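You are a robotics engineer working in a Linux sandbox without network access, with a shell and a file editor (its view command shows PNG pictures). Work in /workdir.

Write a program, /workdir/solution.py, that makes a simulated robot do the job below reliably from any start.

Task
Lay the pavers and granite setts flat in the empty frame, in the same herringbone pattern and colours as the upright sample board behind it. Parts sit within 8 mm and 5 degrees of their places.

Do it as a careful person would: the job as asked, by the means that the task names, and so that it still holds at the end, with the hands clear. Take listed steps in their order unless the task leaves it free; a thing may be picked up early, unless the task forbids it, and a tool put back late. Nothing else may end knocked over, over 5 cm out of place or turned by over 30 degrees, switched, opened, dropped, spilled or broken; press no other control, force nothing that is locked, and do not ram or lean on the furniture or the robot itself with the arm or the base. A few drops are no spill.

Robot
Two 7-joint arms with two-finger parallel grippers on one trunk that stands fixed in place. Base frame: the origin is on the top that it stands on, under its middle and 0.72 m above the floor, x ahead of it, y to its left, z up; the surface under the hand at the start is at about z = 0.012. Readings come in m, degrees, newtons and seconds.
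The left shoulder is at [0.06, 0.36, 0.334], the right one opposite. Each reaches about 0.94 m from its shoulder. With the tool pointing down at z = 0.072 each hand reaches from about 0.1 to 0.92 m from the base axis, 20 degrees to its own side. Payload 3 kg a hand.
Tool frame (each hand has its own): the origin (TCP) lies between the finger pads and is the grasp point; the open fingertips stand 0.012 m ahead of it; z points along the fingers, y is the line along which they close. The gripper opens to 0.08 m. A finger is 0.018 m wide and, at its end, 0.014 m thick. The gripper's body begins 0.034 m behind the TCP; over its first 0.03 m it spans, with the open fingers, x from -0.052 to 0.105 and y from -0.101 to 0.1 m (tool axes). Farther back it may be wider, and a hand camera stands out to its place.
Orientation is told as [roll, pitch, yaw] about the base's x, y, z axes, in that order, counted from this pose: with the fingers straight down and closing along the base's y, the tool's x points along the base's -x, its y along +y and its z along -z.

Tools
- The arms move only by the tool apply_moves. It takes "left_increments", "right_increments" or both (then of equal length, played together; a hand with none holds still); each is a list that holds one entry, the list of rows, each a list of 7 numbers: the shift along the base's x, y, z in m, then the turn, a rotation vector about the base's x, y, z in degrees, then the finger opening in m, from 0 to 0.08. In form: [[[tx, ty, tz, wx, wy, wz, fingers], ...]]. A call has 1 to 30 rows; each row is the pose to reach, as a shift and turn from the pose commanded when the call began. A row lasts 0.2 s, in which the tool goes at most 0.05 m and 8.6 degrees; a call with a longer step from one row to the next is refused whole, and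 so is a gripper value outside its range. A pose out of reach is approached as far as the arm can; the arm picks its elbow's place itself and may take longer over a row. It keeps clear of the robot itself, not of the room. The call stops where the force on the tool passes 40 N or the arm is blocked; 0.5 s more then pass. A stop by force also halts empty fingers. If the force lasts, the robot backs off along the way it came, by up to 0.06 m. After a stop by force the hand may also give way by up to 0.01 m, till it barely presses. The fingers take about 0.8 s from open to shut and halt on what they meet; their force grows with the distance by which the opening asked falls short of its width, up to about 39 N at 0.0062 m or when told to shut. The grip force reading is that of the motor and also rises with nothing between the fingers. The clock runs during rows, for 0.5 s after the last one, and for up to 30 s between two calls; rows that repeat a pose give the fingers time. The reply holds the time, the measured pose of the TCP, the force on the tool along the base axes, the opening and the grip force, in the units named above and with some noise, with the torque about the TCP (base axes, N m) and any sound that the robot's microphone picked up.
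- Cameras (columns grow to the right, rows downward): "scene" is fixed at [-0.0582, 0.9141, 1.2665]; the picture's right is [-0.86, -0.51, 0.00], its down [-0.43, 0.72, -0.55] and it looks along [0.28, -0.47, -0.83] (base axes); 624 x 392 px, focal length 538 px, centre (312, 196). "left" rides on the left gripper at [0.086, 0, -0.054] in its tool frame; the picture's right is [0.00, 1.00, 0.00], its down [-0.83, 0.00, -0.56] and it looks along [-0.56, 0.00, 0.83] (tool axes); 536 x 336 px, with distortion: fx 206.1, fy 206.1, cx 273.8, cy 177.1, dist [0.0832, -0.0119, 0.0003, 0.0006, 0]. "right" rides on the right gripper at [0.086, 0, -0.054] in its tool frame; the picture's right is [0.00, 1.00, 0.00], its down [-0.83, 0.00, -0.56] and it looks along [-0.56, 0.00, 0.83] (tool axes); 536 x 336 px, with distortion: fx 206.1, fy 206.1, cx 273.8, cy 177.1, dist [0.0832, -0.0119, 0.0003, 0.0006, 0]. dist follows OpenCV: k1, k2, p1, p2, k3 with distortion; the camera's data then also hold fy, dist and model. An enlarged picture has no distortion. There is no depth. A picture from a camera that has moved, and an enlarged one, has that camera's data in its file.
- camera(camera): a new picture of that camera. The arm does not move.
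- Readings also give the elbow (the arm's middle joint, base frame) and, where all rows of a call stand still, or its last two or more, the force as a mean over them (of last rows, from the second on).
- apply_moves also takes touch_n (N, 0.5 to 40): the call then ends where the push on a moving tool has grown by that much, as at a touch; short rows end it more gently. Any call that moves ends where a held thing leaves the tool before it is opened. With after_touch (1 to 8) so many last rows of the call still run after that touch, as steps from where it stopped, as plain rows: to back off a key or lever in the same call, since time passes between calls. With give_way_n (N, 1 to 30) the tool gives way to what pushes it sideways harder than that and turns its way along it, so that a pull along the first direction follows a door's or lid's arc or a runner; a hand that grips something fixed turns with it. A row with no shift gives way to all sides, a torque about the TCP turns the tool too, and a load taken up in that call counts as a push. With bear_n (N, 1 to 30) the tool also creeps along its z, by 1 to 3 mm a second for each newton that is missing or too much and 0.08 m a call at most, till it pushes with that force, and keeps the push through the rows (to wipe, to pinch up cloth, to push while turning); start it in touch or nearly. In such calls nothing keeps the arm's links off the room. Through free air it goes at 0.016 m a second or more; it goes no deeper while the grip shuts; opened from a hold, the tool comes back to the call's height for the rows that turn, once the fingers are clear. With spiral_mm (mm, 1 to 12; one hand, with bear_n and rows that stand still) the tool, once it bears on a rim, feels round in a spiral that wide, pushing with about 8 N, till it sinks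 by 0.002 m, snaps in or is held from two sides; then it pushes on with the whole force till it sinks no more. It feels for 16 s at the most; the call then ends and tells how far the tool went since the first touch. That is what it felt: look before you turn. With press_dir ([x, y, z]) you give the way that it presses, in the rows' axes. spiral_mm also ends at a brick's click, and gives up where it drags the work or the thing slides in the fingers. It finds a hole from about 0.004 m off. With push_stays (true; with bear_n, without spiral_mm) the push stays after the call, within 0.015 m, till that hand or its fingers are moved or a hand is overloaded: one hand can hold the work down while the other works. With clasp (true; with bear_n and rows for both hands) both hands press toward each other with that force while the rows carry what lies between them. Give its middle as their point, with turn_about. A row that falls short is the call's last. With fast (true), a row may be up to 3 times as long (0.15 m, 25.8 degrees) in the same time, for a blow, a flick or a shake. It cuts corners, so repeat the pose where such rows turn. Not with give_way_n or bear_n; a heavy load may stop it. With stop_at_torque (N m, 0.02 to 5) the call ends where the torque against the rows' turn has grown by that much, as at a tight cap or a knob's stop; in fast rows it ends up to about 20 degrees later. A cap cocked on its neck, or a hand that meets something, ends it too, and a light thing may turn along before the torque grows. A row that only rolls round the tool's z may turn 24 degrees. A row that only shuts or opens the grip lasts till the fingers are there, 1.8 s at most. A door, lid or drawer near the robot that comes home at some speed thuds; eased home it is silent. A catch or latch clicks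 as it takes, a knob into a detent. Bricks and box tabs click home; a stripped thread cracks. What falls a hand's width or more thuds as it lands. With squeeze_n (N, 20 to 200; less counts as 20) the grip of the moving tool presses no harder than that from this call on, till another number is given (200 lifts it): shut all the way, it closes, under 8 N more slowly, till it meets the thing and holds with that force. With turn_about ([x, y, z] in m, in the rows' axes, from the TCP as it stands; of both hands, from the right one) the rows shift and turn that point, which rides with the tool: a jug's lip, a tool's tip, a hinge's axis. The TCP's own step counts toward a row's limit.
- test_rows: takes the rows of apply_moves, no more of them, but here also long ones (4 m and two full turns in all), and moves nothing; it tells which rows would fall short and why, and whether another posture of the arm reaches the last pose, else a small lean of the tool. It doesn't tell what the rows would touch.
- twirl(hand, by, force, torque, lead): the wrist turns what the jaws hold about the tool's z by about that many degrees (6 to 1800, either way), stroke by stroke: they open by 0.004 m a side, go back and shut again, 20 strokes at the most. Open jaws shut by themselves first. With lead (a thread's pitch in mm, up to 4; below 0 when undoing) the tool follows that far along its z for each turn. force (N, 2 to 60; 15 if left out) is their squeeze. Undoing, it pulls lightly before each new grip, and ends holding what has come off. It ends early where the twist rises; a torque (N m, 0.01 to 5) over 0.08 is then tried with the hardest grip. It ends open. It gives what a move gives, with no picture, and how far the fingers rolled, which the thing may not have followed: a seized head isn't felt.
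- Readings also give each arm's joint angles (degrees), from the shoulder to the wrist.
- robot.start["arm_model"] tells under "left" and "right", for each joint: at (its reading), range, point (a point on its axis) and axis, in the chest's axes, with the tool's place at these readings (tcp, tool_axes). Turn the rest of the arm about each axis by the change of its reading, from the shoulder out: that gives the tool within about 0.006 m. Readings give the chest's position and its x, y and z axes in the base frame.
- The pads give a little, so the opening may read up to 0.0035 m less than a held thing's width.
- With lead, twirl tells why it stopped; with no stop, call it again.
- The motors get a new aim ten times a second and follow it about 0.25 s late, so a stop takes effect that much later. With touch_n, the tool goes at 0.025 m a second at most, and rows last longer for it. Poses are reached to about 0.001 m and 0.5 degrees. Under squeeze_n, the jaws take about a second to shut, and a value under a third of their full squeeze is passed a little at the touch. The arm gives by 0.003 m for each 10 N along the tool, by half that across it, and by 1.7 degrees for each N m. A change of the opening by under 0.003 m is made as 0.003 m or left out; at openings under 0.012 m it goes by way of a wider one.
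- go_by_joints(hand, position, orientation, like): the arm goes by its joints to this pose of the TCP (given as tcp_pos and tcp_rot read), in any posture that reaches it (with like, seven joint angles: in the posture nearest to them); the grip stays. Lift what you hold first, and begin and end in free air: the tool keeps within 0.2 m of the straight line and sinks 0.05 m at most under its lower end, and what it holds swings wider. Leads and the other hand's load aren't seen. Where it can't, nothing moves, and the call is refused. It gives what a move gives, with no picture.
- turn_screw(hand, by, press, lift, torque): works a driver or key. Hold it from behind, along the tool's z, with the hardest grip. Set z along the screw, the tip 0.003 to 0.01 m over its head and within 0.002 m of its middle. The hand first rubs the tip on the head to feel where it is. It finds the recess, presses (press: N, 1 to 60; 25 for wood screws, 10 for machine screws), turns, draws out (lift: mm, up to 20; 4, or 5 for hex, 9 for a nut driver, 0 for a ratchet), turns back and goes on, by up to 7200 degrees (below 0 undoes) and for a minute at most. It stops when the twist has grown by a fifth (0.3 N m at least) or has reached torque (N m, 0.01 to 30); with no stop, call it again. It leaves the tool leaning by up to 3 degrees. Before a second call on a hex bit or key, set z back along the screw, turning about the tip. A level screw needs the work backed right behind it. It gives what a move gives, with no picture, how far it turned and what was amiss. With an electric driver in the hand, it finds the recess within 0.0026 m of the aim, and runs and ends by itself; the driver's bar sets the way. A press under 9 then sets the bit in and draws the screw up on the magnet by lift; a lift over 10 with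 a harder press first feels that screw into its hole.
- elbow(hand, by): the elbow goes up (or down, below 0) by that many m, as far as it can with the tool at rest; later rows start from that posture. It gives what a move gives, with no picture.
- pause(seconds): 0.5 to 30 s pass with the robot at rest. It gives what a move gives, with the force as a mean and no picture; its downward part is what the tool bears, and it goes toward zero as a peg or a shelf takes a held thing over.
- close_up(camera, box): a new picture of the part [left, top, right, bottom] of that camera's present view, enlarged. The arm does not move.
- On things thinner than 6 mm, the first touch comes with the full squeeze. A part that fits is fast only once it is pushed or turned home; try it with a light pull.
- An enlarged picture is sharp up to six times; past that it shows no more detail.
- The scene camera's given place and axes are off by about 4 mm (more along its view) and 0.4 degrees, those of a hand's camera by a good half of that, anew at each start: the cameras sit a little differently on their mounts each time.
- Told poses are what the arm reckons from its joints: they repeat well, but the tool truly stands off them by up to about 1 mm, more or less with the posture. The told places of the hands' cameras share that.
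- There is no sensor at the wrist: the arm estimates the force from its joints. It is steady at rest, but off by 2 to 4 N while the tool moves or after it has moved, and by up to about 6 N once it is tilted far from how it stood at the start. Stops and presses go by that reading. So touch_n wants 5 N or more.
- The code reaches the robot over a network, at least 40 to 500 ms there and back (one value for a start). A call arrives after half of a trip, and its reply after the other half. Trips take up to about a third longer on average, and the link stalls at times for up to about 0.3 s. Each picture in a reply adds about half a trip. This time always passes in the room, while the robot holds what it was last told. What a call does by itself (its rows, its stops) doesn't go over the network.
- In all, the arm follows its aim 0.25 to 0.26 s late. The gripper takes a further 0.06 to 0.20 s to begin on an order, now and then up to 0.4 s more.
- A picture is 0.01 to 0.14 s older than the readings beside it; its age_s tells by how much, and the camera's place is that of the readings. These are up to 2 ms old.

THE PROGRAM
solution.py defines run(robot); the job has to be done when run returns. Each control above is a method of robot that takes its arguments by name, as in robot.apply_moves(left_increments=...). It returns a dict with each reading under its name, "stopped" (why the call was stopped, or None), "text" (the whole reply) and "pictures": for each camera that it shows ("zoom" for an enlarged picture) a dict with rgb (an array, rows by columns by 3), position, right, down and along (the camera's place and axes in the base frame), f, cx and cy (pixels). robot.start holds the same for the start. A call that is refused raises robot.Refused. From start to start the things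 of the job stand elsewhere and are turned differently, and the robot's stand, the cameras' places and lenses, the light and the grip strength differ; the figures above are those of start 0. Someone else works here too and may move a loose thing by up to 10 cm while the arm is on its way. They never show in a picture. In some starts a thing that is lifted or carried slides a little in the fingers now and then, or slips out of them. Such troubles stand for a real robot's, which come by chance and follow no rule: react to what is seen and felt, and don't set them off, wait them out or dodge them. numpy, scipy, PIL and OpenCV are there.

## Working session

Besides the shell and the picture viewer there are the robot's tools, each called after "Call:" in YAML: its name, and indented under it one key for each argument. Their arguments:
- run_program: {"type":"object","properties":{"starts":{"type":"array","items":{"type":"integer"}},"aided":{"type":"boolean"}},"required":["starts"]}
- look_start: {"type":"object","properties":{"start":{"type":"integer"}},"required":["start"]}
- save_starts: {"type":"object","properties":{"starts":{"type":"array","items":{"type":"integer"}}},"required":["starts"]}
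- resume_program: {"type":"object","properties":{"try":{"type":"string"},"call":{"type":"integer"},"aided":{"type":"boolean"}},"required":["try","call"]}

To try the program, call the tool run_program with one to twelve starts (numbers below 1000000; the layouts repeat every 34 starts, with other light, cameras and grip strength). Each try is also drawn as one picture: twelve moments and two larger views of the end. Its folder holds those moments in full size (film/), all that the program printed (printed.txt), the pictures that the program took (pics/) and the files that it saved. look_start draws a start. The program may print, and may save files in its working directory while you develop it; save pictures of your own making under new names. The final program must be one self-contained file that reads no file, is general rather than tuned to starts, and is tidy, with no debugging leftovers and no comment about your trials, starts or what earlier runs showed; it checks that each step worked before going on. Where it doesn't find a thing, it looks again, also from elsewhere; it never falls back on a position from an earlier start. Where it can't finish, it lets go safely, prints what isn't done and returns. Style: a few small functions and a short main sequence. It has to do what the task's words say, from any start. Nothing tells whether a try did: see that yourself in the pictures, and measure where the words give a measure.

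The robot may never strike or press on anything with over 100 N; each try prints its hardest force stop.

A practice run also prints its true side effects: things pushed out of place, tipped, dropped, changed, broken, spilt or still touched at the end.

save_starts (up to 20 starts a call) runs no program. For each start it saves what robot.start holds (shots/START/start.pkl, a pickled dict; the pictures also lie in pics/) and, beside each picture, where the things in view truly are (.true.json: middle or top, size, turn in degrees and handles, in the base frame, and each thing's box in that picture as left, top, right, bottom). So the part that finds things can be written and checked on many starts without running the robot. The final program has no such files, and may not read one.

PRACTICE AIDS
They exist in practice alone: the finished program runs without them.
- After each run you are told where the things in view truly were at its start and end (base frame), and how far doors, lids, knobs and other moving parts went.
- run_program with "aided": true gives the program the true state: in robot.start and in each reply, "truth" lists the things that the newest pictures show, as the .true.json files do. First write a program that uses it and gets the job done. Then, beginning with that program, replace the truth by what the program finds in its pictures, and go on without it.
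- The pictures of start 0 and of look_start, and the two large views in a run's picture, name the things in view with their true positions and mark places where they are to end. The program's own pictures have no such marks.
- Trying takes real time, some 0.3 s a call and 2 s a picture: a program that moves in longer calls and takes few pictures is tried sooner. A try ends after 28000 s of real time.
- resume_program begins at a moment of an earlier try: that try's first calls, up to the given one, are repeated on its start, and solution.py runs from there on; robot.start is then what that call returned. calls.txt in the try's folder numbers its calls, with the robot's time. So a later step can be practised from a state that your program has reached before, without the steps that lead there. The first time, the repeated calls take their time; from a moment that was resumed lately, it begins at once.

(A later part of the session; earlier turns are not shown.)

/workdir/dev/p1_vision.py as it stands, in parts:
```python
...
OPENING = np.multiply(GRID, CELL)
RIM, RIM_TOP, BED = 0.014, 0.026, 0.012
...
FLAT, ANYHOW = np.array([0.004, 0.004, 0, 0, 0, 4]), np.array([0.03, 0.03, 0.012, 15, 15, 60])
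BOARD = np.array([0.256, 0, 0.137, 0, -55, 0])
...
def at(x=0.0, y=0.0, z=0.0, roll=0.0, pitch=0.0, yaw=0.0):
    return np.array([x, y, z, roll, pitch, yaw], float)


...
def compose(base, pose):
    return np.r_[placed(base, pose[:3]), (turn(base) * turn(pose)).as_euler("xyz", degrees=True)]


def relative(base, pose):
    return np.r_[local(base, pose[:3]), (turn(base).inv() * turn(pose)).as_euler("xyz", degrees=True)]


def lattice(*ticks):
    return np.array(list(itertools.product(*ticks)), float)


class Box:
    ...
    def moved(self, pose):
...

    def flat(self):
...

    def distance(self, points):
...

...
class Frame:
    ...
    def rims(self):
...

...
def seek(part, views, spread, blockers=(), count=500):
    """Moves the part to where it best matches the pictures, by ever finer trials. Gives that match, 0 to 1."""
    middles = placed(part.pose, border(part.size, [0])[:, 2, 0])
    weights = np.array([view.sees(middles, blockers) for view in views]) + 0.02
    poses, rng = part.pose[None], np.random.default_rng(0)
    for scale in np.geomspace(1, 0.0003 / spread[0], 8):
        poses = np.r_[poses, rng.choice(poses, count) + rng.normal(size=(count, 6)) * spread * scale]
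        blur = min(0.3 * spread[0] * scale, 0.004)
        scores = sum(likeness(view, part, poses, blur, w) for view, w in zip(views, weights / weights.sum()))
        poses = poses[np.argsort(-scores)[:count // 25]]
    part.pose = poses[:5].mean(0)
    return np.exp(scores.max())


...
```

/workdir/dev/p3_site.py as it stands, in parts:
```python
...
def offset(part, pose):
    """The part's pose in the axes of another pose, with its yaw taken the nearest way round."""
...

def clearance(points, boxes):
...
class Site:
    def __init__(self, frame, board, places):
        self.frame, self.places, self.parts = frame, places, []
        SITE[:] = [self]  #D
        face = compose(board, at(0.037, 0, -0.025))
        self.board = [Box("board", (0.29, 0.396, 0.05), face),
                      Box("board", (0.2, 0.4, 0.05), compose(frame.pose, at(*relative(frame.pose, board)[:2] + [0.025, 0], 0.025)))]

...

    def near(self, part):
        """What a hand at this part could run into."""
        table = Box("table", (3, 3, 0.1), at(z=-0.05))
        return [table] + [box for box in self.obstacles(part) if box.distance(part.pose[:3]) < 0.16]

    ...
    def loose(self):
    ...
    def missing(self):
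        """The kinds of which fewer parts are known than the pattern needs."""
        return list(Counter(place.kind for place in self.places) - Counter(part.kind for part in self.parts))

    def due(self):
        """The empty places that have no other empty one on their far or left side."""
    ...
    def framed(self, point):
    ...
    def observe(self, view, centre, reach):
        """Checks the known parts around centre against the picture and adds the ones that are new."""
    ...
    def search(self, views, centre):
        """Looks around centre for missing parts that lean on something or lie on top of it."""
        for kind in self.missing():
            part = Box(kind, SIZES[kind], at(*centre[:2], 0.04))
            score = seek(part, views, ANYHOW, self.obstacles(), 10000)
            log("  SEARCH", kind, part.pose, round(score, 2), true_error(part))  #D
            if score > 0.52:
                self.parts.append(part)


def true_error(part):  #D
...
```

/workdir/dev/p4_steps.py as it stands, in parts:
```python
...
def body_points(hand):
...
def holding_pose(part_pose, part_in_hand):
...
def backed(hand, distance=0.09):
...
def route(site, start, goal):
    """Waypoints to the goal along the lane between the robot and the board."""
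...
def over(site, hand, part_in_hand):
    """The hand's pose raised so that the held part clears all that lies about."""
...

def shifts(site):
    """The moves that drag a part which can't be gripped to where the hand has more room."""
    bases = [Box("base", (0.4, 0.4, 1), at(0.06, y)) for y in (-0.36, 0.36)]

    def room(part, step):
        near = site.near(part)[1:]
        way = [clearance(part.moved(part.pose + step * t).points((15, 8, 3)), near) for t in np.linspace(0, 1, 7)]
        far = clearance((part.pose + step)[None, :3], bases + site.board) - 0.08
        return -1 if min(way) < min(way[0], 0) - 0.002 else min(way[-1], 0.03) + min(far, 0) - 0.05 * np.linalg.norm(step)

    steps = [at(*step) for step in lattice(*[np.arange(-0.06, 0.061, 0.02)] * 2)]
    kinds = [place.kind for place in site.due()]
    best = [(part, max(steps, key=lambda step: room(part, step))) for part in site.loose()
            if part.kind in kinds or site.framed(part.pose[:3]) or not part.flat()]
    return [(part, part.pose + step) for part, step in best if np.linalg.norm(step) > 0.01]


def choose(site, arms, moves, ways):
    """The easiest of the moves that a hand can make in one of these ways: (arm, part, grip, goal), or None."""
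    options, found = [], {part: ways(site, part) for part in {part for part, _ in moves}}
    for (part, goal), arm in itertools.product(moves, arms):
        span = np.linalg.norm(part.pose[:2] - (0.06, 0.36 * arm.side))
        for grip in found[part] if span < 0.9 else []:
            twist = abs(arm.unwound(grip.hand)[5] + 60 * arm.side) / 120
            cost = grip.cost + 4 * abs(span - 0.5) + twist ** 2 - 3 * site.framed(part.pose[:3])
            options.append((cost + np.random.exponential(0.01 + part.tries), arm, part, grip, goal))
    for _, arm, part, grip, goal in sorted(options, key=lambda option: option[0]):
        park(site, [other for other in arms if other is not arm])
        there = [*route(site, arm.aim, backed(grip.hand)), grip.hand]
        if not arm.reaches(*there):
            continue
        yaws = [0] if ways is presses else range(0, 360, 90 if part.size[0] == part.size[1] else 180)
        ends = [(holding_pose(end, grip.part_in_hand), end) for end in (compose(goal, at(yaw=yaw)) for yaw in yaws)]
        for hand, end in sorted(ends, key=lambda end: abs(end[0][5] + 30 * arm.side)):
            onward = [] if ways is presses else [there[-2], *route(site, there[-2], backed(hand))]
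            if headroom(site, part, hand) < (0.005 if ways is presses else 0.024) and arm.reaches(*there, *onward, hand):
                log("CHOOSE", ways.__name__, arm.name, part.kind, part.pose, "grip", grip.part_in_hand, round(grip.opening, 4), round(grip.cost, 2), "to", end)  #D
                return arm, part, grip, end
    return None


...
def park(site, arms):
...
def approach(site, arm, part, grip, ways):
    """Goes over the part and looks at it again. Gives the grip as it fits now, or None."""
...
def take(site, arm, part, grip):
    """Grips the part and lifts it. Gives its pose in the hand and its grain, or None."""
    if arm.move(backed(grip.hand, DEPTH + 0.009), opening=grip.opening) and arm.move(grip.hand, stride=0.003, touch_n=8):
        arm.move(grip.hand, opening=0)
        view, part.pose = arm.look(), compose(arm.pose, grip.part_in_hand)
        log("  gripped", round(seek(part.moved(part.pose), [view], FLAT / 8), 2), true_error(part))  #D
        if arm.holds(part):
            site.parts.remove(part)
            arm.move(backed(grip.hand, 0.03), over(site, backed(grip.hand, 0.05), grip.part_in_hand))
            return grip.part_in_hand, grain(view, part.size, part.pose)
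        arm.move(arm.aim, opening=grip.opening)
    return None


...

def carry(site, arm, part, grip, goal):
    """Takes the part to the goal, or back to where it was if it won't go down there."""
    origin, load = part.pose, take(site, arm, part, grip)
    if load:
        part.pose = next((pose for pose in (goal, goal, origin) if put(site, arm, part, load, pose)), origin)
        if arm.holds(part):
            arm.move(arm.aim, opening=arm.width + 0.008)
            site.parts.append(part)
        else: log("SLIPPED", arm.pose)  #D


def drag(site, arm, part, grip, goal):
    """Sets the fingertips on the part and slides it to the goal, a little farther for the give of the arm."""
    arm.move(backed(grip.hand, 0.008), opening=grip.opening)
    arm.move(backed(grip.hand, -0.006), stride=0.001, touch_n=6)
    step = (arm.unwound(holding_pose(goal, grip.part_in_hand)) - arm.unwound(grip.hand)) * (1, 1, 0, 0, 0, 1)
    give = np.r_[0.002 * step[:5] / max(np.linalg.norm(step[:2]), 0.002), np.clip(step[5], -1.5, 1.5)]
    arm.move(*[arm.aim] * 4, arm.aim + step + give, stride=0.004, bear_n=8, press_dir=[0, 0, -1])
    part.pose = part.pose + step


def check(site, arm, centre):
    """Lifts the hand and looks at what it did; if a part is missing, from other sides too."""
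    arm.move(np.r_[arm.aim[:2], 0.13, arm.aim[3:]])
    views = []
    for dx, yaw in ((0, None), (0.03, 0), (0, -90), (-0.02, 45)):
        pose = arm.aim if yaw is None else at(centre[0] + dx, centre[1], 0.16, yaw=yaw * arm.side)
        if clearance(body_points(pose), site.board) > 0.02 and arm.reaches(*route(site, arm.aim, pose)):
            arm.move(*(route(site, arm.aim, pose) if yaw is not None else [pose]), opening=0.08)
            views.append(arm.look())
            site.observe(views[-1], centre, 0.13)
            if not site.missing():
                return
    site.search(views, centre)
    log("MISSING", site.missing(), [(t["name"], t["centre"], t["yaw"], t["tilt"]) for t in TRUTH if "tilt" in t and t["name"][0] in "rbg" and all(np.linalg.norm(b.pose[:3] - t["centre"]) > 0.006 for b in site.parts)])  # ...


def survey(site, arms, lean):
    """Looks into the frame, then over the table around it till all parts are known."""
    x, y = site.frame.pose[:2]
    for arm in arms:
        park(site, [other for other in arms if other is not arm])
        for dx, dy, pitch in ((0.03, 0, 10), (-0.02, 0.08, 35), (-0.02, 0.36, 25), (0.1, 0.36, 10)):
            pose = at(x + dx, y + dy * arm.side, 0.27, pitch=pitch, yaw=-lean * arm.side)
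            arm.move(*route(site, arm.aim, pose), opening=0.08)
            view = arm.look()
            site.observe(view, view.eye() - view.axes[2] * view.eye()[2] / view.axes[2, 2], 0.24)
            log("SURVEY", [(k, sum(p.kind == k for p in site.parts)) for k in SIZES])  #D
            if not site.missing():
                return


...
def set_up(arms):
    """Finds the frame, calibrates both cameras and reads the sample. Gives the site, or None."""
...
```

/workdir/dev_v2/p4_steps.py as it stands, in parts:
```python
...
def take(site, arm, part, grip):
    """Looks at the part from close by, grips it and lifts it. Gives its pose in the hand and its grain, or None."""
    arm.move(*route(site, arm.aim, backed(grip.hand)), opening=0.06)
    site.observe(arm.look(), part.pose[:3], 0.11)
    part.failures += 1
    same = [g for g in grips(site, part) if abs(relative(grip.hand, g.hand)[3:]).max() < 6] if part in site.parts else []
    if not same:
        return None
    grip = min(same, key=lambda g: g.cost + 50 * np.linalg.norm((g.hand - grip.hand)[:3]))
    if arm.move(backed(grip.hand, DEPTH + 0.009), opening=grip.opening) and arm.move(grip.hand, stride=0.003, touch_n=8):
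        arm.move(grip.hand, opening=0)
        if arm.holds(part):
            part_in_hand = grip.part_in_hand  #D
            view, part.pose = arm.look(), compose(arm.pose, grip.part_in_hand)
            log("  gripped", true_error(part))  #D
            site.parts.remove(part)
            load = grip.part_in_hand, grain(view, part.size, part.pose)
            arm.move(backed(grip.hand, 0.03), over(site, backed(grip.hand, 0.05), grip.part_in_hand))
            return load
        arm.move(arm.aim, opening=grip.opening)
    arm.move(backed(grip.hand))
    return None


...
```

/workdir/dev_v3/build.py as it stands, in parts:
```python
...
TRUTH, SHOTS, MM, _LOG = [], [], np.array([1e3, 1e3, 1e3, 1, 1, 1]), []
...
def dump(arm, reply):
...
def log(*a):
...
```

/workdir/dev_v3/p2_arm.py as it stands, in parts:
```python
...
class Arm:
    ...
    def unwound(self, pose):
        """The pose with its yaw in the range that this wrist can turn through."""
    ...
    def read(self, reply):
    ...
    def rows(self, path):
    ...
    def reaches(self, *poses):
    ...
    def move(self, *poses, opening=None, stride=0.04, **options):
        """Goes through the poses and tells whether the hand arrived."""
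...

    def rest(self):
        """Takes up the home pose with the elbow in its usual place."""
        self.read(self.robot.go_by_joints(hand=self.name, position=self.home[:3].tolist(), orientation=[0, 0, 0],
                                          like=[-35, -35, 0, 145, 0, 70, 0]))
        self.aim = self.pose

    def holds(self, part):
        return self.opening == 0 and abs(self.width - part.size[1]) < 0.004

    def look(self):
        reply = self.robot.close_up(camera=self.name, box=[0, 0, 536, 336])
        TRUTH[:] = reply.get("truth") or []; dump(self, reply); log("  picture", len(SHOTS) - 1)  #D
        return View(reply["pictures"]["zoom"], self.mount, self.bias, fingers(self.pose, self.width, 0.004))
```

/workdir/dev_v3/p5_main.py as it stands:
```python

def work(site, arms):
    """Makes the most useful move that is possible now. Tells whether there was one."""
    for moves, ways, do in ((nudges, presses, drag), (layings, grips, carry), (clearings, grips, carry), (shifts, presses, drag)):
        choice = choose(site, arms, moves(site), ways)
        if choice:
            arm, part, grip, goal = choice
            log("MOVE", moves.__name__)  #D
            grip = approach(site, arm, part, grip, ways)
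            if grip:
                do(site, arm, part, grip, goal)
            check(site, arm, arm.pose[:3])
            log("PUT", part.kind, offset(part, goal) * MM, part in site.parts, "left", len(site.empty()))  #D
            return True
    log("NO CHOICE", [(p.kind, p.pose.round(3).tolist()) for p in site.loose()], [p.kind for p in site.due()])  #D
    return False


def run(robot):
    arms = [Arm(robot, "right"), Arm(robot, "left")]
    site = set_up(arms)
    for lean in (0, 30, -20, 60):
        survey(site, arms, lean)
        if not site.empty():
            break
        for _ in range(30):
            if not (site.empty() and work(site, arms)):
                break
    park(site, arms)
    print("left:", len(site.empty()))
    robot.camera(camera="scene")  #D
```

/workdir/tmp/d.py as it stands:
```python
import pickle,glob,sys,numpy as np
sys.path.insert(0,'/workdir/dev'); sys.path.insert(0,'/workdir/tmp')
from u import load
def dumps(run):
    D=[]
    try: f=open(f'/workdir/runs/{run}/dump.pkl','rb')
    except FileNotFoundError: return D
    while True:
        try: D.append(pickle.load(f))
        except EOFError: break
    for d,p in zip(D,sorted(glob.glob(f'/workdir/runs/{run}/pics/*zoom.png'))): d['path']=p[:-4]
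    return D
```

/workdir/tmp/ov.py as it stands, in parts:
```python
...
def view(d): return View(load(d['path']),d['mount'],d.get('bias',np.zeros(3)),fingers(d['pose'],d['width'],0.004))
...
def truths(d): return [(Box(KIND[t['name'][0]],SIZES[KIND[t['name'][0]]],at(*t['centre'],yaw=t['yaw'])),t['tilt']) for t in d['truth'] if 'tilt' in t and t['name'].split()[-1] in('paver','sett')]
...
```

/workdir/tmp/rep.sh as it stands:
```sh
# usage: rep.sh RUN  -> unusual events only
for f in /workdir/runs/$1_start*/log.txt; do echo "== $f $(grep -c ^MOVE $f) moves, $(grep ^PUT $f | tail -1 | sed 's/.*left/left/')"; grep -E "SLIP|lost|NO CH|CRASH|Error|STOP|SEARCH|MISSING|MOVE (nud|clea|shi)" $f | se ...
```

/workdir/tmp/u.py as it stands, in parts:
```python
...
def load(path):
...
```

```bash
cd /workdir && sed -n '/^TEST/,$p' runs/015_start13/log.txt | grep -E "TEST|TRUTH|REFUSED|passed|CRASH|Error| 0.04[12][0-9]* " | grep -v "0.0365 " | sed 's/(right hand): the force on the tool//' | cut -c1-210
```

```text
TEST 0 0.004 {'bear_n': 8}
TRUTH [([0.386, -0.217, 0.015], 2.0, 0)]
  right to [0.386 -0.1563 0.0421 0.2 -0.1 0] 0.014 err [-0.3 -5.465 0.3 -0.3 0.1 0] w 0.014 [-0.5, 0.1, 0.9] STOP 21  passed its limit at 43 N (the readin 114.3
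  right to [0.3857 -0.1618 0.1124 -0.1 0 0] 0.014 err [-0.1 -0.2 -69.9 0 0 0] w 0.0137 [-1.0, 0.4, 0.9] STOP 1  passed its limit at 40 N (the reading 115.6
TRUTH after [([0.386, -0.192, 0.015], -2.0, 0)]
  right to [0.3857 -0.2041 0.0421 0 0 0] 0.014 err [1.1 1.6 0.1 0 -0.1 0] w 0.0133 [0.1, 4.1, 5.9]  122.5
TEST 0 0.002 {'bear_n': 8}
TRUTH [([0.387, -0.202, 0.015], -2.0, 0)]
  right to [0.3872 -0.1679 0.0421 0 0 0] 0.014 err [-0.35 -14.52 0.3 0 0 0] w 0.0137 [0.4, -0.4, 0.3] STOP 16  passed its limit at 40 N (the readin 133.9
TRUTH after [([0.387, -0.192, 0.015], -2.0, 0)]
  right to [0.3874 -0.2038 0.0427 0 0 0] 0.014 err [0 11.9 -0.4 0 0 0] w 0.0137 [-1.4, 0.2, 0.8] STOP 2  passed its limit at 40 N (the reading 141.1
TEST 0 0.002 {'bear_n': 8, 'touch_n': 12}
TRUTH [([0.387, -0.192, 0.015], -2.0, 0)]
  right to [0.387 -0.1563 0.042 0 0 0] 0.014 err [0.1 -35.67 0.1 0 0 0] w 0.0137 [-0.7, 0.0, 0.0] STOP 2  passed its limit at 40 N (the reading 149.3
TRUTH after [([0.387, -0.192, 0.015], -2.0, 0)]
  right to [0.387 -0.2044 0.0426 0 0 0] 0.014 err [0 11.9 -0.5 0 0 0] w 0.0137 [-0.5, 0.2, 0.9] STOP 5  changed by as much as was asked; the  157.0
TEST 0 0.002 {'bear_n': 8, 'give_way_n': 10}
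TRUTH [([0.387, -0.192, 0.015], -2.0, 0)]
  right to [0.387 -0.1563 0.0422 0 0 0] 0.014 err [0.4 -20.67 -0.1 0 0.1 0] w 0.014 [0.0, -0.9, 2.7] STOP 13  passed its limit at 78 N (the readin 167.5
TRUTH after [([0.386, -0.192, 0.015], -3.0, 0)]
  right to [0.386 -0.204 0.0422 0 0 0] 0.014 err [0 1.9 -0.1 0 -0.1 0] w 0.0133 [-0.1, 5.4, 6.5]  176.8
TEST 0 0.002 {'bear_n': 4}
TRUTH [([0.386, -0.202, 0.015], -4.0, 0)]
  right to [0.3861 -0.1662 0.0421 0 0 0] 0.014 err [-1.13 -10.76 0.1 0 0 0] w 0.0137 [-2.3, -0.1, -0.3] STOP 18  passed its limit at 44 N (the readin 188.6
TRUTH after [([0.387, -0.191, 0.015], -4.0, 0)]
  right to [0.387 -0.2029 0.0424 0 0 0] 0.014 err [0.8 0.3 -0.3 0.1 -0.1 0] w 0.0133 [0.2, 3.3, 2.9]  197.9
TEST 90 0.004 {'bear_n': 8}
TRUTH [([0.387, -0.202, 0.015], -3.0, 0)]
  right to [0.387 -0.1563 0.0423 0 0 89.9] 0.014 err [-1 -28.47 -0.2 0 0 0] w 0.0137 [-0.5, -0.5, 3.9] STOP 10  passed its limit at 51 N (the readin 209.9
TRUTH after [([0.386, -0.191, 0.015], -4.0, 0)]
  right to [0.3857 -0.2041 0.0422 0 0 89.9] 0.014 err [0.5 1.7 -0.2 -0.1 0 -0.1] w 0.0137 [-0.2, 2.6, 4.7]  218.4
TEST 90 0.002 {'bear_n': 8}
TRUTH [([0.387, -0.202, 0.015], -4.0, 0)]
  right to [0.387 -0.1679 0.0423 0 0 89.9] 0.014 err [0.05 -19.65 -0.1 0 0 0] w 0.0137 [-2.1, -0.6, 0.3] STOP 14  passed its limit at 40 N (the readin 229.3
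TRUTH after [([0.387, -0.191, 0.015], -4.0, 0)]
  right to [0.3873 -0.2036 0.0419 0 0 89.9] 0.014 err [0.5 1.5 0.2 0 -0.1 -0.1] w 0.0137 [-2.3, 5.7, 8.0]  238.6
TEST 90 0.002 {'bear_n': 8, 'touch_n': 12}
TRUTH [([0.388, -0.202, 0.015], -4.0, 0)]
  right to [0.388 -0.1663 0.042 0 0 90.3] 0.014 err [0.9435 -25.14 0.1 0 0 0.1] w 0.0137 [0.1, 0.5, 0.7] STOP 12  changed by as much as was asked; the 249.1
TRUTH after [([0.388, -0.191, 0.015], -5.0, 0)]
  right to [0.3883 -0.2024 0.042 -0.1 0.1 89.8] 0.014 err [-0.1 1.2 0.1 0.1 -0.1 0] w 0.014 [-0.9, 5.3, 9.1]  258.2
TEST 90 0.002 {'bear_n': 8, 'give_way_n': 10}
TRUTH [([0.388, -0.202, 0.015], -5.0, 0)]
  right to [0.388 -0.168 0.0423 0.1 0.1 90.1] 0.014 err [-0.5 -18.9 -0.2 0 0 0] w 0.0137 [0.5, -0.3, -1.7] STOP 14  passed its limit at 40 N (the readin 268.9
TRUTH after [([0.389, -0.191, 0.015], -5.0, 0)]
  right to [0.3897 -0.2035 0.0421 0.1 0.1 90.2] 0.014 err [0 2.3 0.1 -0.1 -0.1 0.1] w 0.014 [-2.0, 5.1, 8.2]  278.3
TEST 90 0.002 {'bear_n': 4}
TRUTH [([0.389, -0.201, 0.015], -5.0, 0)]
  right to [0.3891 -0.166 0.0421 -0.2 0.1 89.7] 0.014 err [-0.1304 -20.9 0.2 0 0 0.1] w 0.0137 [0.0, -2.0, 1.1] STOP 13  passed its limit at 40 N (the readin 289.1
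TRUTH after [([0.389, -0.194, 0.015], -6.0, 0)]
  right to [0.3896 -0.2061 0.0422 0.1 0.1 90.1] 0.014 err [-0.4 11.8 0 0 0 0] w 0.0137 [-0.5, -0.1, -0.3] STOP 4  passed its limit at 40 N (the reading 297.0
TEST 90 0.001 {'bear_n': 6, 'touch_n': 10}
TRUTH [([0.389, -0.194, 0.015], -6.0, 0)]
  right to [0.3888 -0.176 0.042 0.1 0.1 90.1] 0.014 err [-0.0421 -17.4 0.2 0 0 0] w 0.0137 [0.8, 0.5, 0.7] STOP 8  changed by as much as was asked; the  307.2
TRUTH after [([0.389, -0.194, 0.015], -6.0, 0)]
  right to [0.3891 -0.2063 0.0422 0.1 0.1 90.1] 0.014 err [0 11.9 0.1 0 0 0] w 0.0137 [-0.9, -0.2, 2.0] STOP 4  changed by as much as was asked; the  315.1
```

```bash
cd /workdir
cat > dev/t_drag2.py <<'E'

def run(robot):
    arms = [Arm(robot, "right"), Arm(robot, "left")]
    for a in arms:
        a.move(np.r_[a.aim[:2] - [0.03, 0], 0.37, 0, 0, 0])
    for a in arms: a.rest()
    R = arms[0]
    def tr():
        R.look(); return [(t["centre"], t["yaw"], t["tilt"]) for t in TRUTH if "tilt" in t and np.linalg.norm(np.array(t["centre"][:2]) - R.pose[:2]) < 0.045]
    def stroke(x, y, hy, depth, stride, d, opts):
        R.move(at(x, y, 0.0485, yaw=hy)); R.move(at(x, y, 0.0365, yaw=hy), stride=0.001, touch_n=6)
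        a = R.aim.copy()
        path = R.path([a - at(z=depth), a - at(z=depth) + d], stride, 7)
        path = [a - at(z=depth / 2)] + path
        r = robot.apply_moves(**R.rows(path + path[-1:]), **opts); R.read(r)
        log("SLIDE", len(path), (R.pose - a) * MM, r["right_contact_force"], (r["stopped"] or "")[:100])
        R.aim = R.pose if r["stopped"] else path[-1]
        R.move(R.aim + at(z=0.005), stride=0.003); R.move(R.aim + at(z=0.07))
        t = tr(); log("TRUTH after", t); return t[0][0][:2]
    for x, y, d in ((0.386, -0.217, at(y=0.02)), (0.257, 0.014, at(x=0.02))):
      R.move(at(x, y, 0.15), opening=0.014)
      x, y = stroke(x, y, 0, 0.002, 0.002, d * 1.2, {})
      for hy, depth, stride, opts in ((0, 0.002, 0.001, dict(touch_n=20)), (0, 0.002, 0.002, dict(touch_n=20)), (0, 0.003, 0.002, dict(touch_n=25)), (0, 0.0015, 0.002, dict(touch_n=20)),
                         (90, 0.002, 0.001, dict(touch_n=20)), (90, 0.002, 0.002, dict(touch_n=20)), (90, 0.003, 0.002, {}), (90, 0.002, 0.004, {})):
        log("TEST", hy, depth, stride, opts)
        R.move(at(x, y, 0.12, yaw=hy), opening=0.014)
        x, y = stroke(x, y, hy, depth, stride, d, opts)
        x, y = stroke(x, y, hy, depth, stride, -d * 0.5, opts)
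E
python3 dev/build.py dev/t_drag2.py
```

```text
861 lines
```

Call:
run_program:
  starts: [13]
  aided: true

```text
start 13: the program ran to its end; ended at 386 s after 226 calls; force stops 11, the hardest at 67 N; side effects: none; picture: runs/016_start13/film.png
truly, at the start (base frame, m): granite sett middle [0.255, 0.09, 0.015], turned -86.0 degrees; beige paver middle [0.541, -0.409, 0.015], turned -32.0 degrees; beige paver middle [0.6, -0.189, 0.015], turned -55.0 degrees; granite sett middle [0.257, 0.014, 0.015], turned -84.0 degrees; red paver middle [0.391, 0.405, 0.015], turned -3.0 degrees; red paver middle [0.658, 0.473, 0.015], turned 24.0 degrees; red paver middle [0.435, 0.314, 0.015], turned 3.0 degrees; red paver middle [0.386, -0.217, 0.015], turned 2.0 degrees; granite sett middle [0.193, 0.169, 0.015], turned -107.0 degrees; beige paver middle [0.337, 0.507, 0.015], turned -2.0 degrees; beige paver middle [0.602, 0.289, 0.015], turned -133.0 degrees; beige paver middle [0.593, -0.306, 0.015], turned -3.0 degrees; granite sett middle [0.18, -0.023, 0.015], turned -74.0 degrees; granite sett middle [0.316, 0.273, 0.015], turned -81.0 degrees; red paver middle [0.412, -0.382, 0.015], turned -10.0 degrees; red paver middle [0.384, -0.297, 0.015], turned 0.0 degrees
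truly, at the end (base frame, m): granite sett middle [0.255, 0.09, 0.015], turned -86.0 degrees; beige paver middle [0.541, -0.409, 0.015], turned -32.0 degrees; beige paver middle [0.6, -0.189, 0.015], turned -55.0 degrees; granite sett middle [0.273, 0.017, 0.015], turned -90.0 degrees; red paver middle [0.391, 0.405, 0.015], turned -3.0 degrees; red paver middle [0.658, 0.473, 0.015], turned 24.0 degrees; red paver middle [0.435, 0.314, 0.015], turned 3.0 degrees; red paver middle [0.392, -0.2, 0.015], turned -4.0 degrees; granite sett middle [0.193, 0.169, 0.015], turned -107.0 degrees; beige paver middle [0.337, 0.507, 0.015], turned -2.0 degrees; beige paver middle [0.602, 0.289, 0.015], turned -133.0 degrees; beige paver middle [0.593, -0.306, 0.015], turned -3.0 degrees; granite sett middle [0.18, -0.023, 0.015], turned -74.0 degrees; granite sett middle [0.316, 0.273, 0.015], turned -81.0 degrees; red paver middle [0.412, -0.382, 0.015], turned -10.0 degrees; red paver middle [0.384, -0.297, 0.015], turned 0.0 degrees
```

```bash
cd /workdir && grep -E "TEST|TRUTH|SLIDE|REFUSED|passed|CRASH|Error" runs/016_start13/log.txt | sed 's/(right hand): the force on the tool//' | cut -c1-170
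```

```text
SLIDE 15 [0.7 23.1 -0.1 0 0 -0.1] [-1.4, -4.7, 6.0] 
TRUTH after [([0.387, -0.194, 0.015], 1.0, 0)]
TEST 0 0.002 0.001 {'touch_n': 20}
SLIDE 24 [-0.6 3 0.2 0 0 0] [-0.2, 0.0, 1.7] stopped in row 9  passed its limit at 40 N (the readings are from
TRUTH after [([0.386, -0.194, 0.015], 1.0, 0)]
SLIDE 15 [0.7 -8.3 -0.2 0 -0.1 0.1] [-1.2, 4.2, 5.2] 
TRUTH after [([0.387, -0.202, 0.015], 1.0, 0)]
TEST 0 0.002 0.002 {'touch_n': 20}
SLIDE 13 [0.2 19.4 0 -0.1 0 0.1] [-2.4, -5.3, 7.6] 
TRUTH after [([0.387, -0.193, 0.015], 0.0, 0)]
SLIDE 9 [0.1 -8.5 0.1 0 -0.1 0] [-0.6, 5.1, 6.6] 
TRUTH after [([0.388, -0.201, 0.015], 0.0, 0)]
TEST 0 0.003 0.002 {'touch_n': 25}
SLIDE 13 [-0.5 14.3 0.1 0 0.1 0.1] [-0.9, 0.1, 1.0] stopped in row 13  passed its limit at 40 N (the readings are fro
TRUTH after [([0.388, -0.193, 0.015], -1.0, 0)]
SLIDE 9 [1.2 -7.9 0 0.2 -0.2 0.1] [-1.4, 4.6, 10.0] 
TRUTH after [([0.389, -0.201, 0.015], -1.0, 0)]
TEST 0 0.0015 0.002 {'touch_n': 20}
SLIDE 12 [0.8 11.3 0.1 0.1 0 0] [-0.9, 0.4, -0.7] stopped in row 10  passed its limit at 40 N (the readings are fro
TRUTH after [([0.39, -0.193, 0.015], -1.0, 0)]
SLIDE 8 [0.2 -9.3 -0.2 0.1 0 0] [-2.5, 3.0, 4.1] 
TRUTH after [([0.39, -0.202, 0.015], -1.0, 0)]
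TEST 90 0.002 0.001 {'touch_n': 20}
SLIDE 24 [-0.6 14.8 -0.3 0 0 0.1] [-0.4, 0.0, 2.8] stopped in row 21  passed its limit at 44 N (the readings are fro
TRUTH after [([0.39, -0.193, 0.015], -1.0, 0)]
SLIDE 15 [0.2 -8.9 -0.5 0 -0.1 0] [0.0, 5.1, 8.0] 
TRUTH after [([0.39, -0.202, 0.015], -1.0, 0)]
TEST 90 0.002 0.002 {'touch_n': 20}
SLIDE 13 [0.3 16.4 -0.1 0 0 0] [-2.1, -0.4, 5.5] stopped in row 13  changed by as much as was asked; the commanded
TRUTH after [([0.391, -0.192, 0.015], -2.0, 0)]
SLIDE 9 [0 -7.2 -0.1 0 -0.2 0] [-1.0, 5.4, 8.0] 
TRUTH after [([0.391, -0.201, 0.015], -2.0, 0)]
TEST 90 0.003 0.002 {}
SLIDE 13 [0.6 17.2 -0.1 0 0.3 -0.1] [-1.4, -11.8, 12.8] 
TRUTH after [([0.391, -0.192, 0.015], -3.0, 0)]
SLIDE 9 [0.4 -7.9 0.2 0 -0.1 0] [0.9, 4.3, 10.1] 
TRUTH after [([0.391, -0.2, 0.015], -3.0, 0)]
TEST 90 0.002 0.004 {}
SLIDE 7 [-1.1 12.3 0.1 0 0 0.1] [-0.9, -0.2, 0.4] stopped in row 7  passed its limit at 67 N (the readings are from
TRUTH after [([0.391, -0.192, 0.015], -4.0, 0)]
SLIDE 5 [0.8 -8.5 -0.1 -0.1 -0.1 0] [0.5, 3.4, 7.8] 
TRUTH after [([0.392, -0.2, 0.015], -4.0, 0)]
SLIDE 16 [23.4 -0.2 0.1 0 0.1 0] [-6.1, 1.8, 7.6] 
TRUTH after [([0.28, 0.013, 0.015], -84.0, 0)]
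TEST 0 0.002 0.001 {'touch_n': 20}
SLIDE 25 [3.8 -0.1 -0.1 0.3 0.2 -0.3] [-1.4, 0.1, -0.1] stopped in row 11  passed its limit at 40 N (the readings are fro
TRUTH after [([0.28, 0.014, 0.015], -85.0, 0)]
SLIDE 15 [-7.8 -0.8 -0.1 0 -0.1 -0.1] [3.2, -1.5, 6.4] 
TRUTH after [([0.271, 0.013, 0.015], -85.0, 0)]
TEST 0 0.002 0.002 {'touch_n': 20}
SLIDE 14 [14.1 0.1 0.1 0 0 0] [-2.0, 0.5, -0.1] stopped in row 13  passed its limit at 50 N (the readings are fro
TRUTH after [([0.28, 0.014, 0.015], -86.0, 0)]
SLIDE 9 [-8.3 0 0 0 -0.2 -0.1] [3.3, 0.0, 6.0] 
TRUTH after [([0.271, 0.014, 0.015], -86.0, 0)]
TEST 0 0.003 0.002 {'touch_n': 25}
SLIDE 14 [10.3 0.2 -0.1 0 0.2 0] [-0.5, -0.6, -0.4] stopped in row 12  passed its limit at 40 N (the readings are fro
TRUTH after [([0.281, 0.015, 0.015], -86.0, 0)]
SLIDE 9 [-7.8 -0.7 -0.1 0 -0.2 -0.1] [4.7, 1.6, 8.0] 
TRUTH after [([0.271, 0.014, 0.015], -86.0, 0)]
TEST 0 0.0015 0.002 {'touch_n': 20}
SLIDE 13 [14.3 -1 0 0 0.2 0.1] [-2.2, -0.5, 0.5] stopped in row 11  passed its limit at 51 N (the readings are fro
TRUTH after [([0.281, 0.014, 0.015], -87.0, 0)]
SLIDE 8 [-9.6 -0.1 -0.2 0.1 0 -0.1] [1.8, -0.3, 6.6] 
TRUTH after [([0.271, 0.014, 0.015], -87.0, 0)]
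TEST 90 0.002 0.001 {'touch_n': 20}
SLIDE 25 [19.6 -0.1 0 0.2 -0.3 -0.1] [-6.3, -2.3, 9.4] 
TRUTH after [([0.281, 0.015, 0.015], -88.0, 0)]
SLIDE 15 [-7.8 -0.2 0 -0.1 -0.1 -0.1] [3.5, -0.6, 6.6] 
TRUTH after [([0.273, 0.015, 0.015], -88.0, 0)]
TEST 90 0.002 0.002 {'touch_n': 20}
SLIDE 14 [12.9 0.3 0 0 -0.2 0.1] [-0.6, 0.1, 0.6] stopped in row 12  passed its limit at 40 N (the readings are fro
TRUTH after [([0.281, 0.016, 0.015], -89.0, 0)]
SLIDE 9 [-8.8 0.1 -0.4 -0.2 -0.1 0] [3.4, 0.8, 6.4] 
TRUTH after [([0.273, 0.015, 0.015], -89.0, 0)]
TEST 90 0.003 0.002 {}
SLIDE 14 [16.9 0.1 0.2 0.1 0 0] [-8.0, -1.3, 12.2] 
TRUTH after [([0.282, 0.017, 0.015], -90.0, 0)]
SLIDE 9 [-7.9 0.8 -0.2 -0.1 -0.1 -0.1] [5.5, -0.9, 8.8] 
TRUTH after [([0.273, 0.017, 0.015], -90.0, 0)]
TEST 90 0.002 0.004 {}
SLIDE 8 [14.1 -0.8 -0.2 0 0.1 0] [-1.2, -1.1, 1.6] stopped in row 8  passed its limit at 40 N (the readings are from
TRUTH after [([0.282, 0.017, 0.015], -90.0, 0)]
SLIDE 5 [-8.5 0.2 -0.1 -0.1 -0.1 -0.1] [3.1, 0.6, 6.0] 
TRUTH after [([0.273, 0.017, 0.015], -90.0, 0)]
```

```bash
cd /workdir
cd tmp && cat > c9.py <<'E'
from ov import *
import os
np.set_printoptions(precision=2,suppress=True,linewidth=200)
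runs=sorted(os.path.basename(p) for p in glob.glob('/workdir/runs/01[34]_*'))[int(sys.argv[1])::2]
R=[]
for run in runs:
    D=dumps(run)
    for i,d in enumerate(D):
        if d['by']!='take' or not 0.047<d['width']<0.052 or (run=='014_start19' and d['hand']=='left'): continue
        v=view(d)
        c=[b for b,t in truths(d) if np.linalg.norm(b.pose[:3]-d['pose'][:3])<0.035]
        if not c: continue
        b=c[0]; yaw=offset(b,d['pose'])[5] if False else None
        per=90 if b.kind=='grey' else 180
        b.pose[5]+=per*round((d['pose'][5]-b.pose[5])/per)
        s0=seek(b.moved(b.pose),[v],FLAT/4,count=200)
        sf=[seek(b.moved(compose(b.pose,at(x))),[v],FLAT/4,count=200) for x in (-0.04,-0.03,-0.02,-0.012,0.012,0.02,0.03,0.04) if abs(x)<b.size[0]/2]
        R.append((run,i,b.kind,s0,max(sf)))
import pickle; pickle.dump(R,open(f'c9_{sys.argv[1]}.pkl','wb'))
E
(python3 c9.py 0 & python3 c9.py 1; wait); python3 - <<'E'
import pickle,numpy as np
np.set_printoptions(precision=2,suppress=True,linewidth=200)
R=pickle.load(open('c9_0.pkl','rb'))+pickle.load(open('c9_1.pkl','rb'))
for k in('red','grey','beige'):
    a=np.array([r[3:] for r in R if r[2]==k]); print(k,len(a),'true',np.percentile(a[:,0],[0,5,50]),'false',np.percentile(a[:,1],[50,95,100]),'ratio max',(a[:,1]/a[:,0]).max().round(2))
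print(sorted(R,key=lambda r:r[3])[:4])
E
```

```text
red 75 true [0.67 0.74 0.8 ] false [0.61 0.74 0.83] ratio max 1.24
grey 57 true [0.29 0.51 0.7 ] false [0.51 0.57 0.58] ratio max 1.87
beige 63 true [0.26 0.33 0.53] false [0.41 0.62 0.74] ratio max 1.77
[('013_start5', 71, 'beige', np.float64(0.2629457083866851), np.float64(0.3108954832375796)), ('014_start19', 33, 'grey', np.float64(0.29119153094521494), np.float64(0.5435230916318928)), ('014_start4', 25, 'beige', np.float64(0.31844779288530517), np.float64(0.34466812623856147)), ('013_start12', 80, 'beige', np.float64(0.32279235545065205), np.float64(0.16022087744939842))]
```

```bash
cd /workdir && python3 - <<'E'
def sub(p,a,b):
    s=open(p).read(); assert s.count(a)==1,(p,a,s.count(a)); open(p,'w').write(s.replace(a,b))
def between(p,a,b,new):
    s=open(p).read(); i=s.index(a); j=s.index(b,i); open(p,'w').write(s[:i]+new+s[j:])
P1,P2,P3,P4,P5=['dev/'+n for n in('p1_vision.py','p2_arm.py','p3_site.py','p4_steps.py','p5_main.py')]
sub(P1,'''        poses = poses[np.argsort(-scores)''','''        scores -= sum(200 * np.maximum(0.012 - box.distance(poses[:, :3]), 0) for box in blockers)
        poses = poses[np.argsort(-scores)''')
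between(P2,'    def rest(self):','    def holds(','''    def rest(self):
        """Takes up the home pose with the elbow in its usual place."""
        try:
            self.read(self.robot.go_by_joints(hand=self.name, position=self.home[:3].tolist(), orientation=[0, 0, 0],
                                              like=[-35, -35, 0, 145, 0, 70, 0]))
            self.aim = self.pose
        except self.robot.Refused:
            self.move(self.home)

    def release(self):
        """Opens the jaws a little; if something stops them, slightly higher up."""
        opening = self.width + 0.008
        return any(self.move(self.aim + at(z=rise), opening=opening) for rise in (0, 0.002, 0.002))

    def set_down(self):
        """Lowers what the hand may still hold till it touches, and lets go."""
        if self.opening == 0 and self.width > 0.045:
            self.move(np.r_[self.aim[:2], 0.02, self.aim[3:]], stride=0.002, touch_n=8)
            self.release()

''')
between(P3,'        face = compose(board','    def near(','''        ledge = at(*relative(frame.pose, board)[:2] + [0.025, 0], 0.025)
        self.board = [Box("board", (0.29, 0.396, 0.05), compose(board, at(0.037, 0, -0.025))),
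                      Box("board", (0.2, 0.4, 0.05), compose(frame.pose, ledge))]
        self.lugs = [Box("lug", (0.026, 0.024, 0.014), compose(frame.pose, at(y=side * (OPENING[1] / 2 + RIM + 0.01))))
                     for side in (-1, 1)]

    def obstacles(self, without=None):
        return self.board + self.lugs + self.frame.rims() + [part for part in self.parts if part is not without]

''')
sub(P3,'seek(part, views, ANYHOW, self.obstacles(), 10000)','seek(part, views, ANYHOW, self.near(part), 10000)')
between(P4,'def shifts(','def choose(','''def shifts(site):
    """The moves that drag a part which can't be gripped to where the hand has more room."""
    bases = [Box("base", (0.4, 0.4, 1), at(0.06, y)) for y in (-0.36, 0.36)]
    back = Box("back", (0.2, 3, 1), compose(site.frame.pose, at(BOARD[0] + 0.1)))

    def room(part, step):
        points, near = part.points((15, 8, 3)), site.near(part)[1:]
        way = [clearance(points + step[:3] * t, near) for t in np.linspace(0, 1, 9)]
        far = clearance((part.pose + step)[None, :3], [*bases, back, *site.board]) - 0.08
        if min(way) < min(way[0] - 0.0005, 0.003):
            return -1
        return min(way[-1], 0.03) + min(far, 0) - 0.05 * np.linalg.norm(step)

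    steps = [at(*step) for step in lattice(*[np.arange(-0.06, 0.061, 0.02)] * 2)]
    kinds = [place.kind for place in site.due()]
    best = [(part, max(steps, key=lambda step: room(part, step))) for part in site.loose()
            if part.kind in kinds or site.framed(part.pose[:3]) or not part.flat()]
    return [(part, part.pose + step) for part, step in best if np.linalg.norm(step) > 0.01]


''')
sub(P4,'''        log("  gripped", round(seek(part.moved(part.pose), [view], FLAT / 8), 2), true_error(part))  #D
''','''        log("  gripped", true_error(part))  #D
''')
between(P4,'def carry(','def survey(','''def carry(site, arm, part, grip, goal):
    """Takes the part to the goal, or back to where it was if it won't go down there."""
    origin, load = part.pose, take(site, arm, part, grip)
    for pose in (goal, goal, origin) if load else ():
        if put(site, arm, part, load, pose) and arm.holds(part) and arm.release():
            part.pose = pose
            site.parts.append(part)
            return
    if load: log("SLIPPED", arm.pose, arm.width)  #D
    arm.set_down()


def drag(site, arm, part, grip, goal):
    """Sets the fingertips on the part, presses lightly and slides it to the goal."""
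    step = (arm.unwound(holding_pose(goal, grip.part_in_hand)) - arm.unwound(grip.hand)) * (1, 1, 0, 0, 0, 1)
    step[5] = (step[5] + 180) % 360 - 180
    if arm.move(backed(grip.hand, 0.008), opening=grip.opening):
        if not arm.move(backed(grip.hand, -0.006), stride=0.001, touch_n=6):
            top, press = arm.aim, at(z=-0.002)
            arm.move(top + press, top + press + step, top + step, stride=max(np.linalg.norm(step[:2]) / 15, 0.001), touch_n=20)
            part.pose = part.pose + (arm.pose - top) * (1, 1, 0, 0, 0, 1)


def check(site, arm, centre, missing):
    """Lifts the hand and looks at centre; if more parts are missing than before, from other sides too."""
    arm.move(np.r_[arm.aim[:2], 0.13, arm.aim[3:]])
    views = []
    for dx, yaw in ((0, None), (0.03, 0), (0, -90), (-0.02, 45)):
        pose = np.r_[centre[:2], arm.aim[2:]] if yaw is None else at(centre[0] + dx, centre[1], 0.16, yaw=yaw * arm.side)
        way = route(site, arm.aim, pose) if np.linalg.norm(pose - arm.aim) > 0.02 else [pose]
        if clearance(body_points(pose), site.board) > 0.01 and arm.reaches(*way):
            arm.move(*way, opening=0.08)
            views.append(arm.look())
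            site.observe(views[-1], centre, 0.13)
            if len(site.missing()) <= missing:
                return
    if views:
        site.search(views, centre)
    log("MISSING", site.missing(), [(t["name"], t["centre"], t["yaw"], t["tilt"]) for t in TRUTH if "tilt" in t and t["name"][0] in "rbg" and all(np.linalg.norm(b.pose[:3] - t["centre"]) > 0.006 for b in site.parts)])  #D


''')
sub(P4,'''    """Looks into the frame, then over the table around it till all parts are known."""''','''    """Looks into the frame and, unless that is full, over the table around it."""''')
sub(P4,'''            if not site.missing():
                return


def find_frame''','''            if not site.empty():
                return


def find_frame''')
sub(P3,'''return list(Counter(place.kind for place in self.places) - Counter(part.kind for part in self.parts))''','''return list((Counter(place.kind for place in self.places) - Counter(part.kind for part in self.parts)).elements())''')
sub(P3,'''"""The kinds of which fewer parts are known than the pattern needs."""''','''"""The kind of each part that the pattern needs and that hasn't been found."""''')
sub(P3,'for kind in self.missing():','for kind in set(self.missing()):')
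open(P5,'w').write('''

def work(site, arms):
    """Makes the most useful move that is possible now. Tells whether there was one."""
    for moves, ways, do in ((nudges, presses, drag), (layings, grips, carry), (clearings, grips, carry), (shifts, presses, drag)):
        choice = choose(site, arms, moves(site), ways)
        if choice:
            arm, part, grip, goal = choice
            log("MOVE", moves.__name__)  #D
            missing, grip = len(site.missing()), approach(site, arm, part, grip, ways)
            if grip:
                do(site, arm, part, grip, goal)
            check(site, arm, arm.aim, missing)
            if grip and part in site.parts and np.linalg.norm((part.pose - goal)[:2]) > 0.08:
                check(site, arm, goal, missing)
            log("PUT", part.kind, offset(part, goal) * MM, part in site.parts, "left", len(site.empty()))  #D
            return True
    log("NO CHOICE", [(p.kind, p.pose.round(3).tolist()) for p in site.loose()], [p.kind for p in site.due()])  #D
    return False


def pave(site, arms):
    """Works and inspects in turn till every place is filled, or nothing helps any more."""
    survey(site, arms, 0)
    for lean in (0, 30, -20, 60):
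        for _ in range(30):
            if not (site.empty() and work(site, arms)):
                break
        survey(site, arms, lean)
        if not site.empty():
            return


def run(robot):
    arms = [Arm(robot, "right"), Arm(robot, "left")]
    site = set_up(arms)
    if not site:
        print("Nothing is laid: the frame or the sample board could not be made out.")
        return
    try:
        pave(site, arms)
    except robot.Refused as reason:
        print("Stopped:", reason)
        for arm in arms:
            arm.set_down()
            arm.move(np.r_[arm.aim[:2], max(arm.aim[2], 0.13), arm.aim[3:]])
    park(site, arms)
    empty = [place.kind for place in site.empty()]
    print("Not laid: " + ", ".join(empty) if empty else "All parts are laid.")
    robot.camera(camera="scene")  #D
''')
E
cat > tmp/inject.txt <<'E'


_put, _rng = put, np.random.default_rng()
def put(site, arm, part, load, goal):
    if arm.holds(part) and site.framed(goal[:3]) and _rng.random() < 0.25 and len(DROPS) < 5:
        start, end = (over(site, hand, load[0]) for hand in (arm.aim, holding_pose(goal, load[0])))
        way = arm.path([start, *route(site, start, end)], 0.02, 7.5)
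        ks = [k for k in range(len(way) - 1) if clearance(way[k][None, :3] * (1, 1, 0) + (0, 0, 0.02), site.obstacles()) < 0.03] or [0]
        k = _rng.choice(ks); DROPS.append(k)
        arm.move(start, *way[:k + 1:3], way[k]); arm.move(way[k + 1], opening=0.06); arm.move(arm.aim, opening=0)
        arm.look(); log("DROP", part.kind, arm.pose, [(t["name"], t["centre"], t["yaw"], t["tilt"]) for t in TRUTH if "tilt" in t and t["name"][0] in "rbg" and all(np.linalg.norm(b.pose[:3] - t["centre"]) > 0.006 for b in site.parts)])
        return False
    return _put(site, arm, part, load, goal)
DROPS = []
E
cat dev/p5_main.py tmp/inject.txt > dev/t_inject.py && python3 dev/build.py dev/t_inject.py && python3 -c "import ast;ast.parse(open('solution.py').read())"; sed -i 's/SLIP|lost/SLIP|DROP|lost/; s/CRASH|Error|STOP/CRASH|Error|passed its|left the tool|blocked/' tmp/rep.sh; cat tmp/rep.sh
```

```text
921 lines
# usage: rep.sh RUN  -> unusual events only
for f in /workdir/runs/$1_start*/log.txt; do echo "== $f $(grep -c ^MOVE $f) moves, $(grep ^PUT $f | tail -1 | sed 's/.*left/left/')"; grep -E "SLIP|DROP|lost|NO CH|CRASH|Error|passed its|left the tool|blocked|SEARCH|MISSING|MOVE (nud|clea|shi)" $f | sed 's/err \[.*\] w/w/; s/(.* hand)://; s/the force on the tool//' | cut -c1-${2:-170} | head -${3:-25}; done
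```

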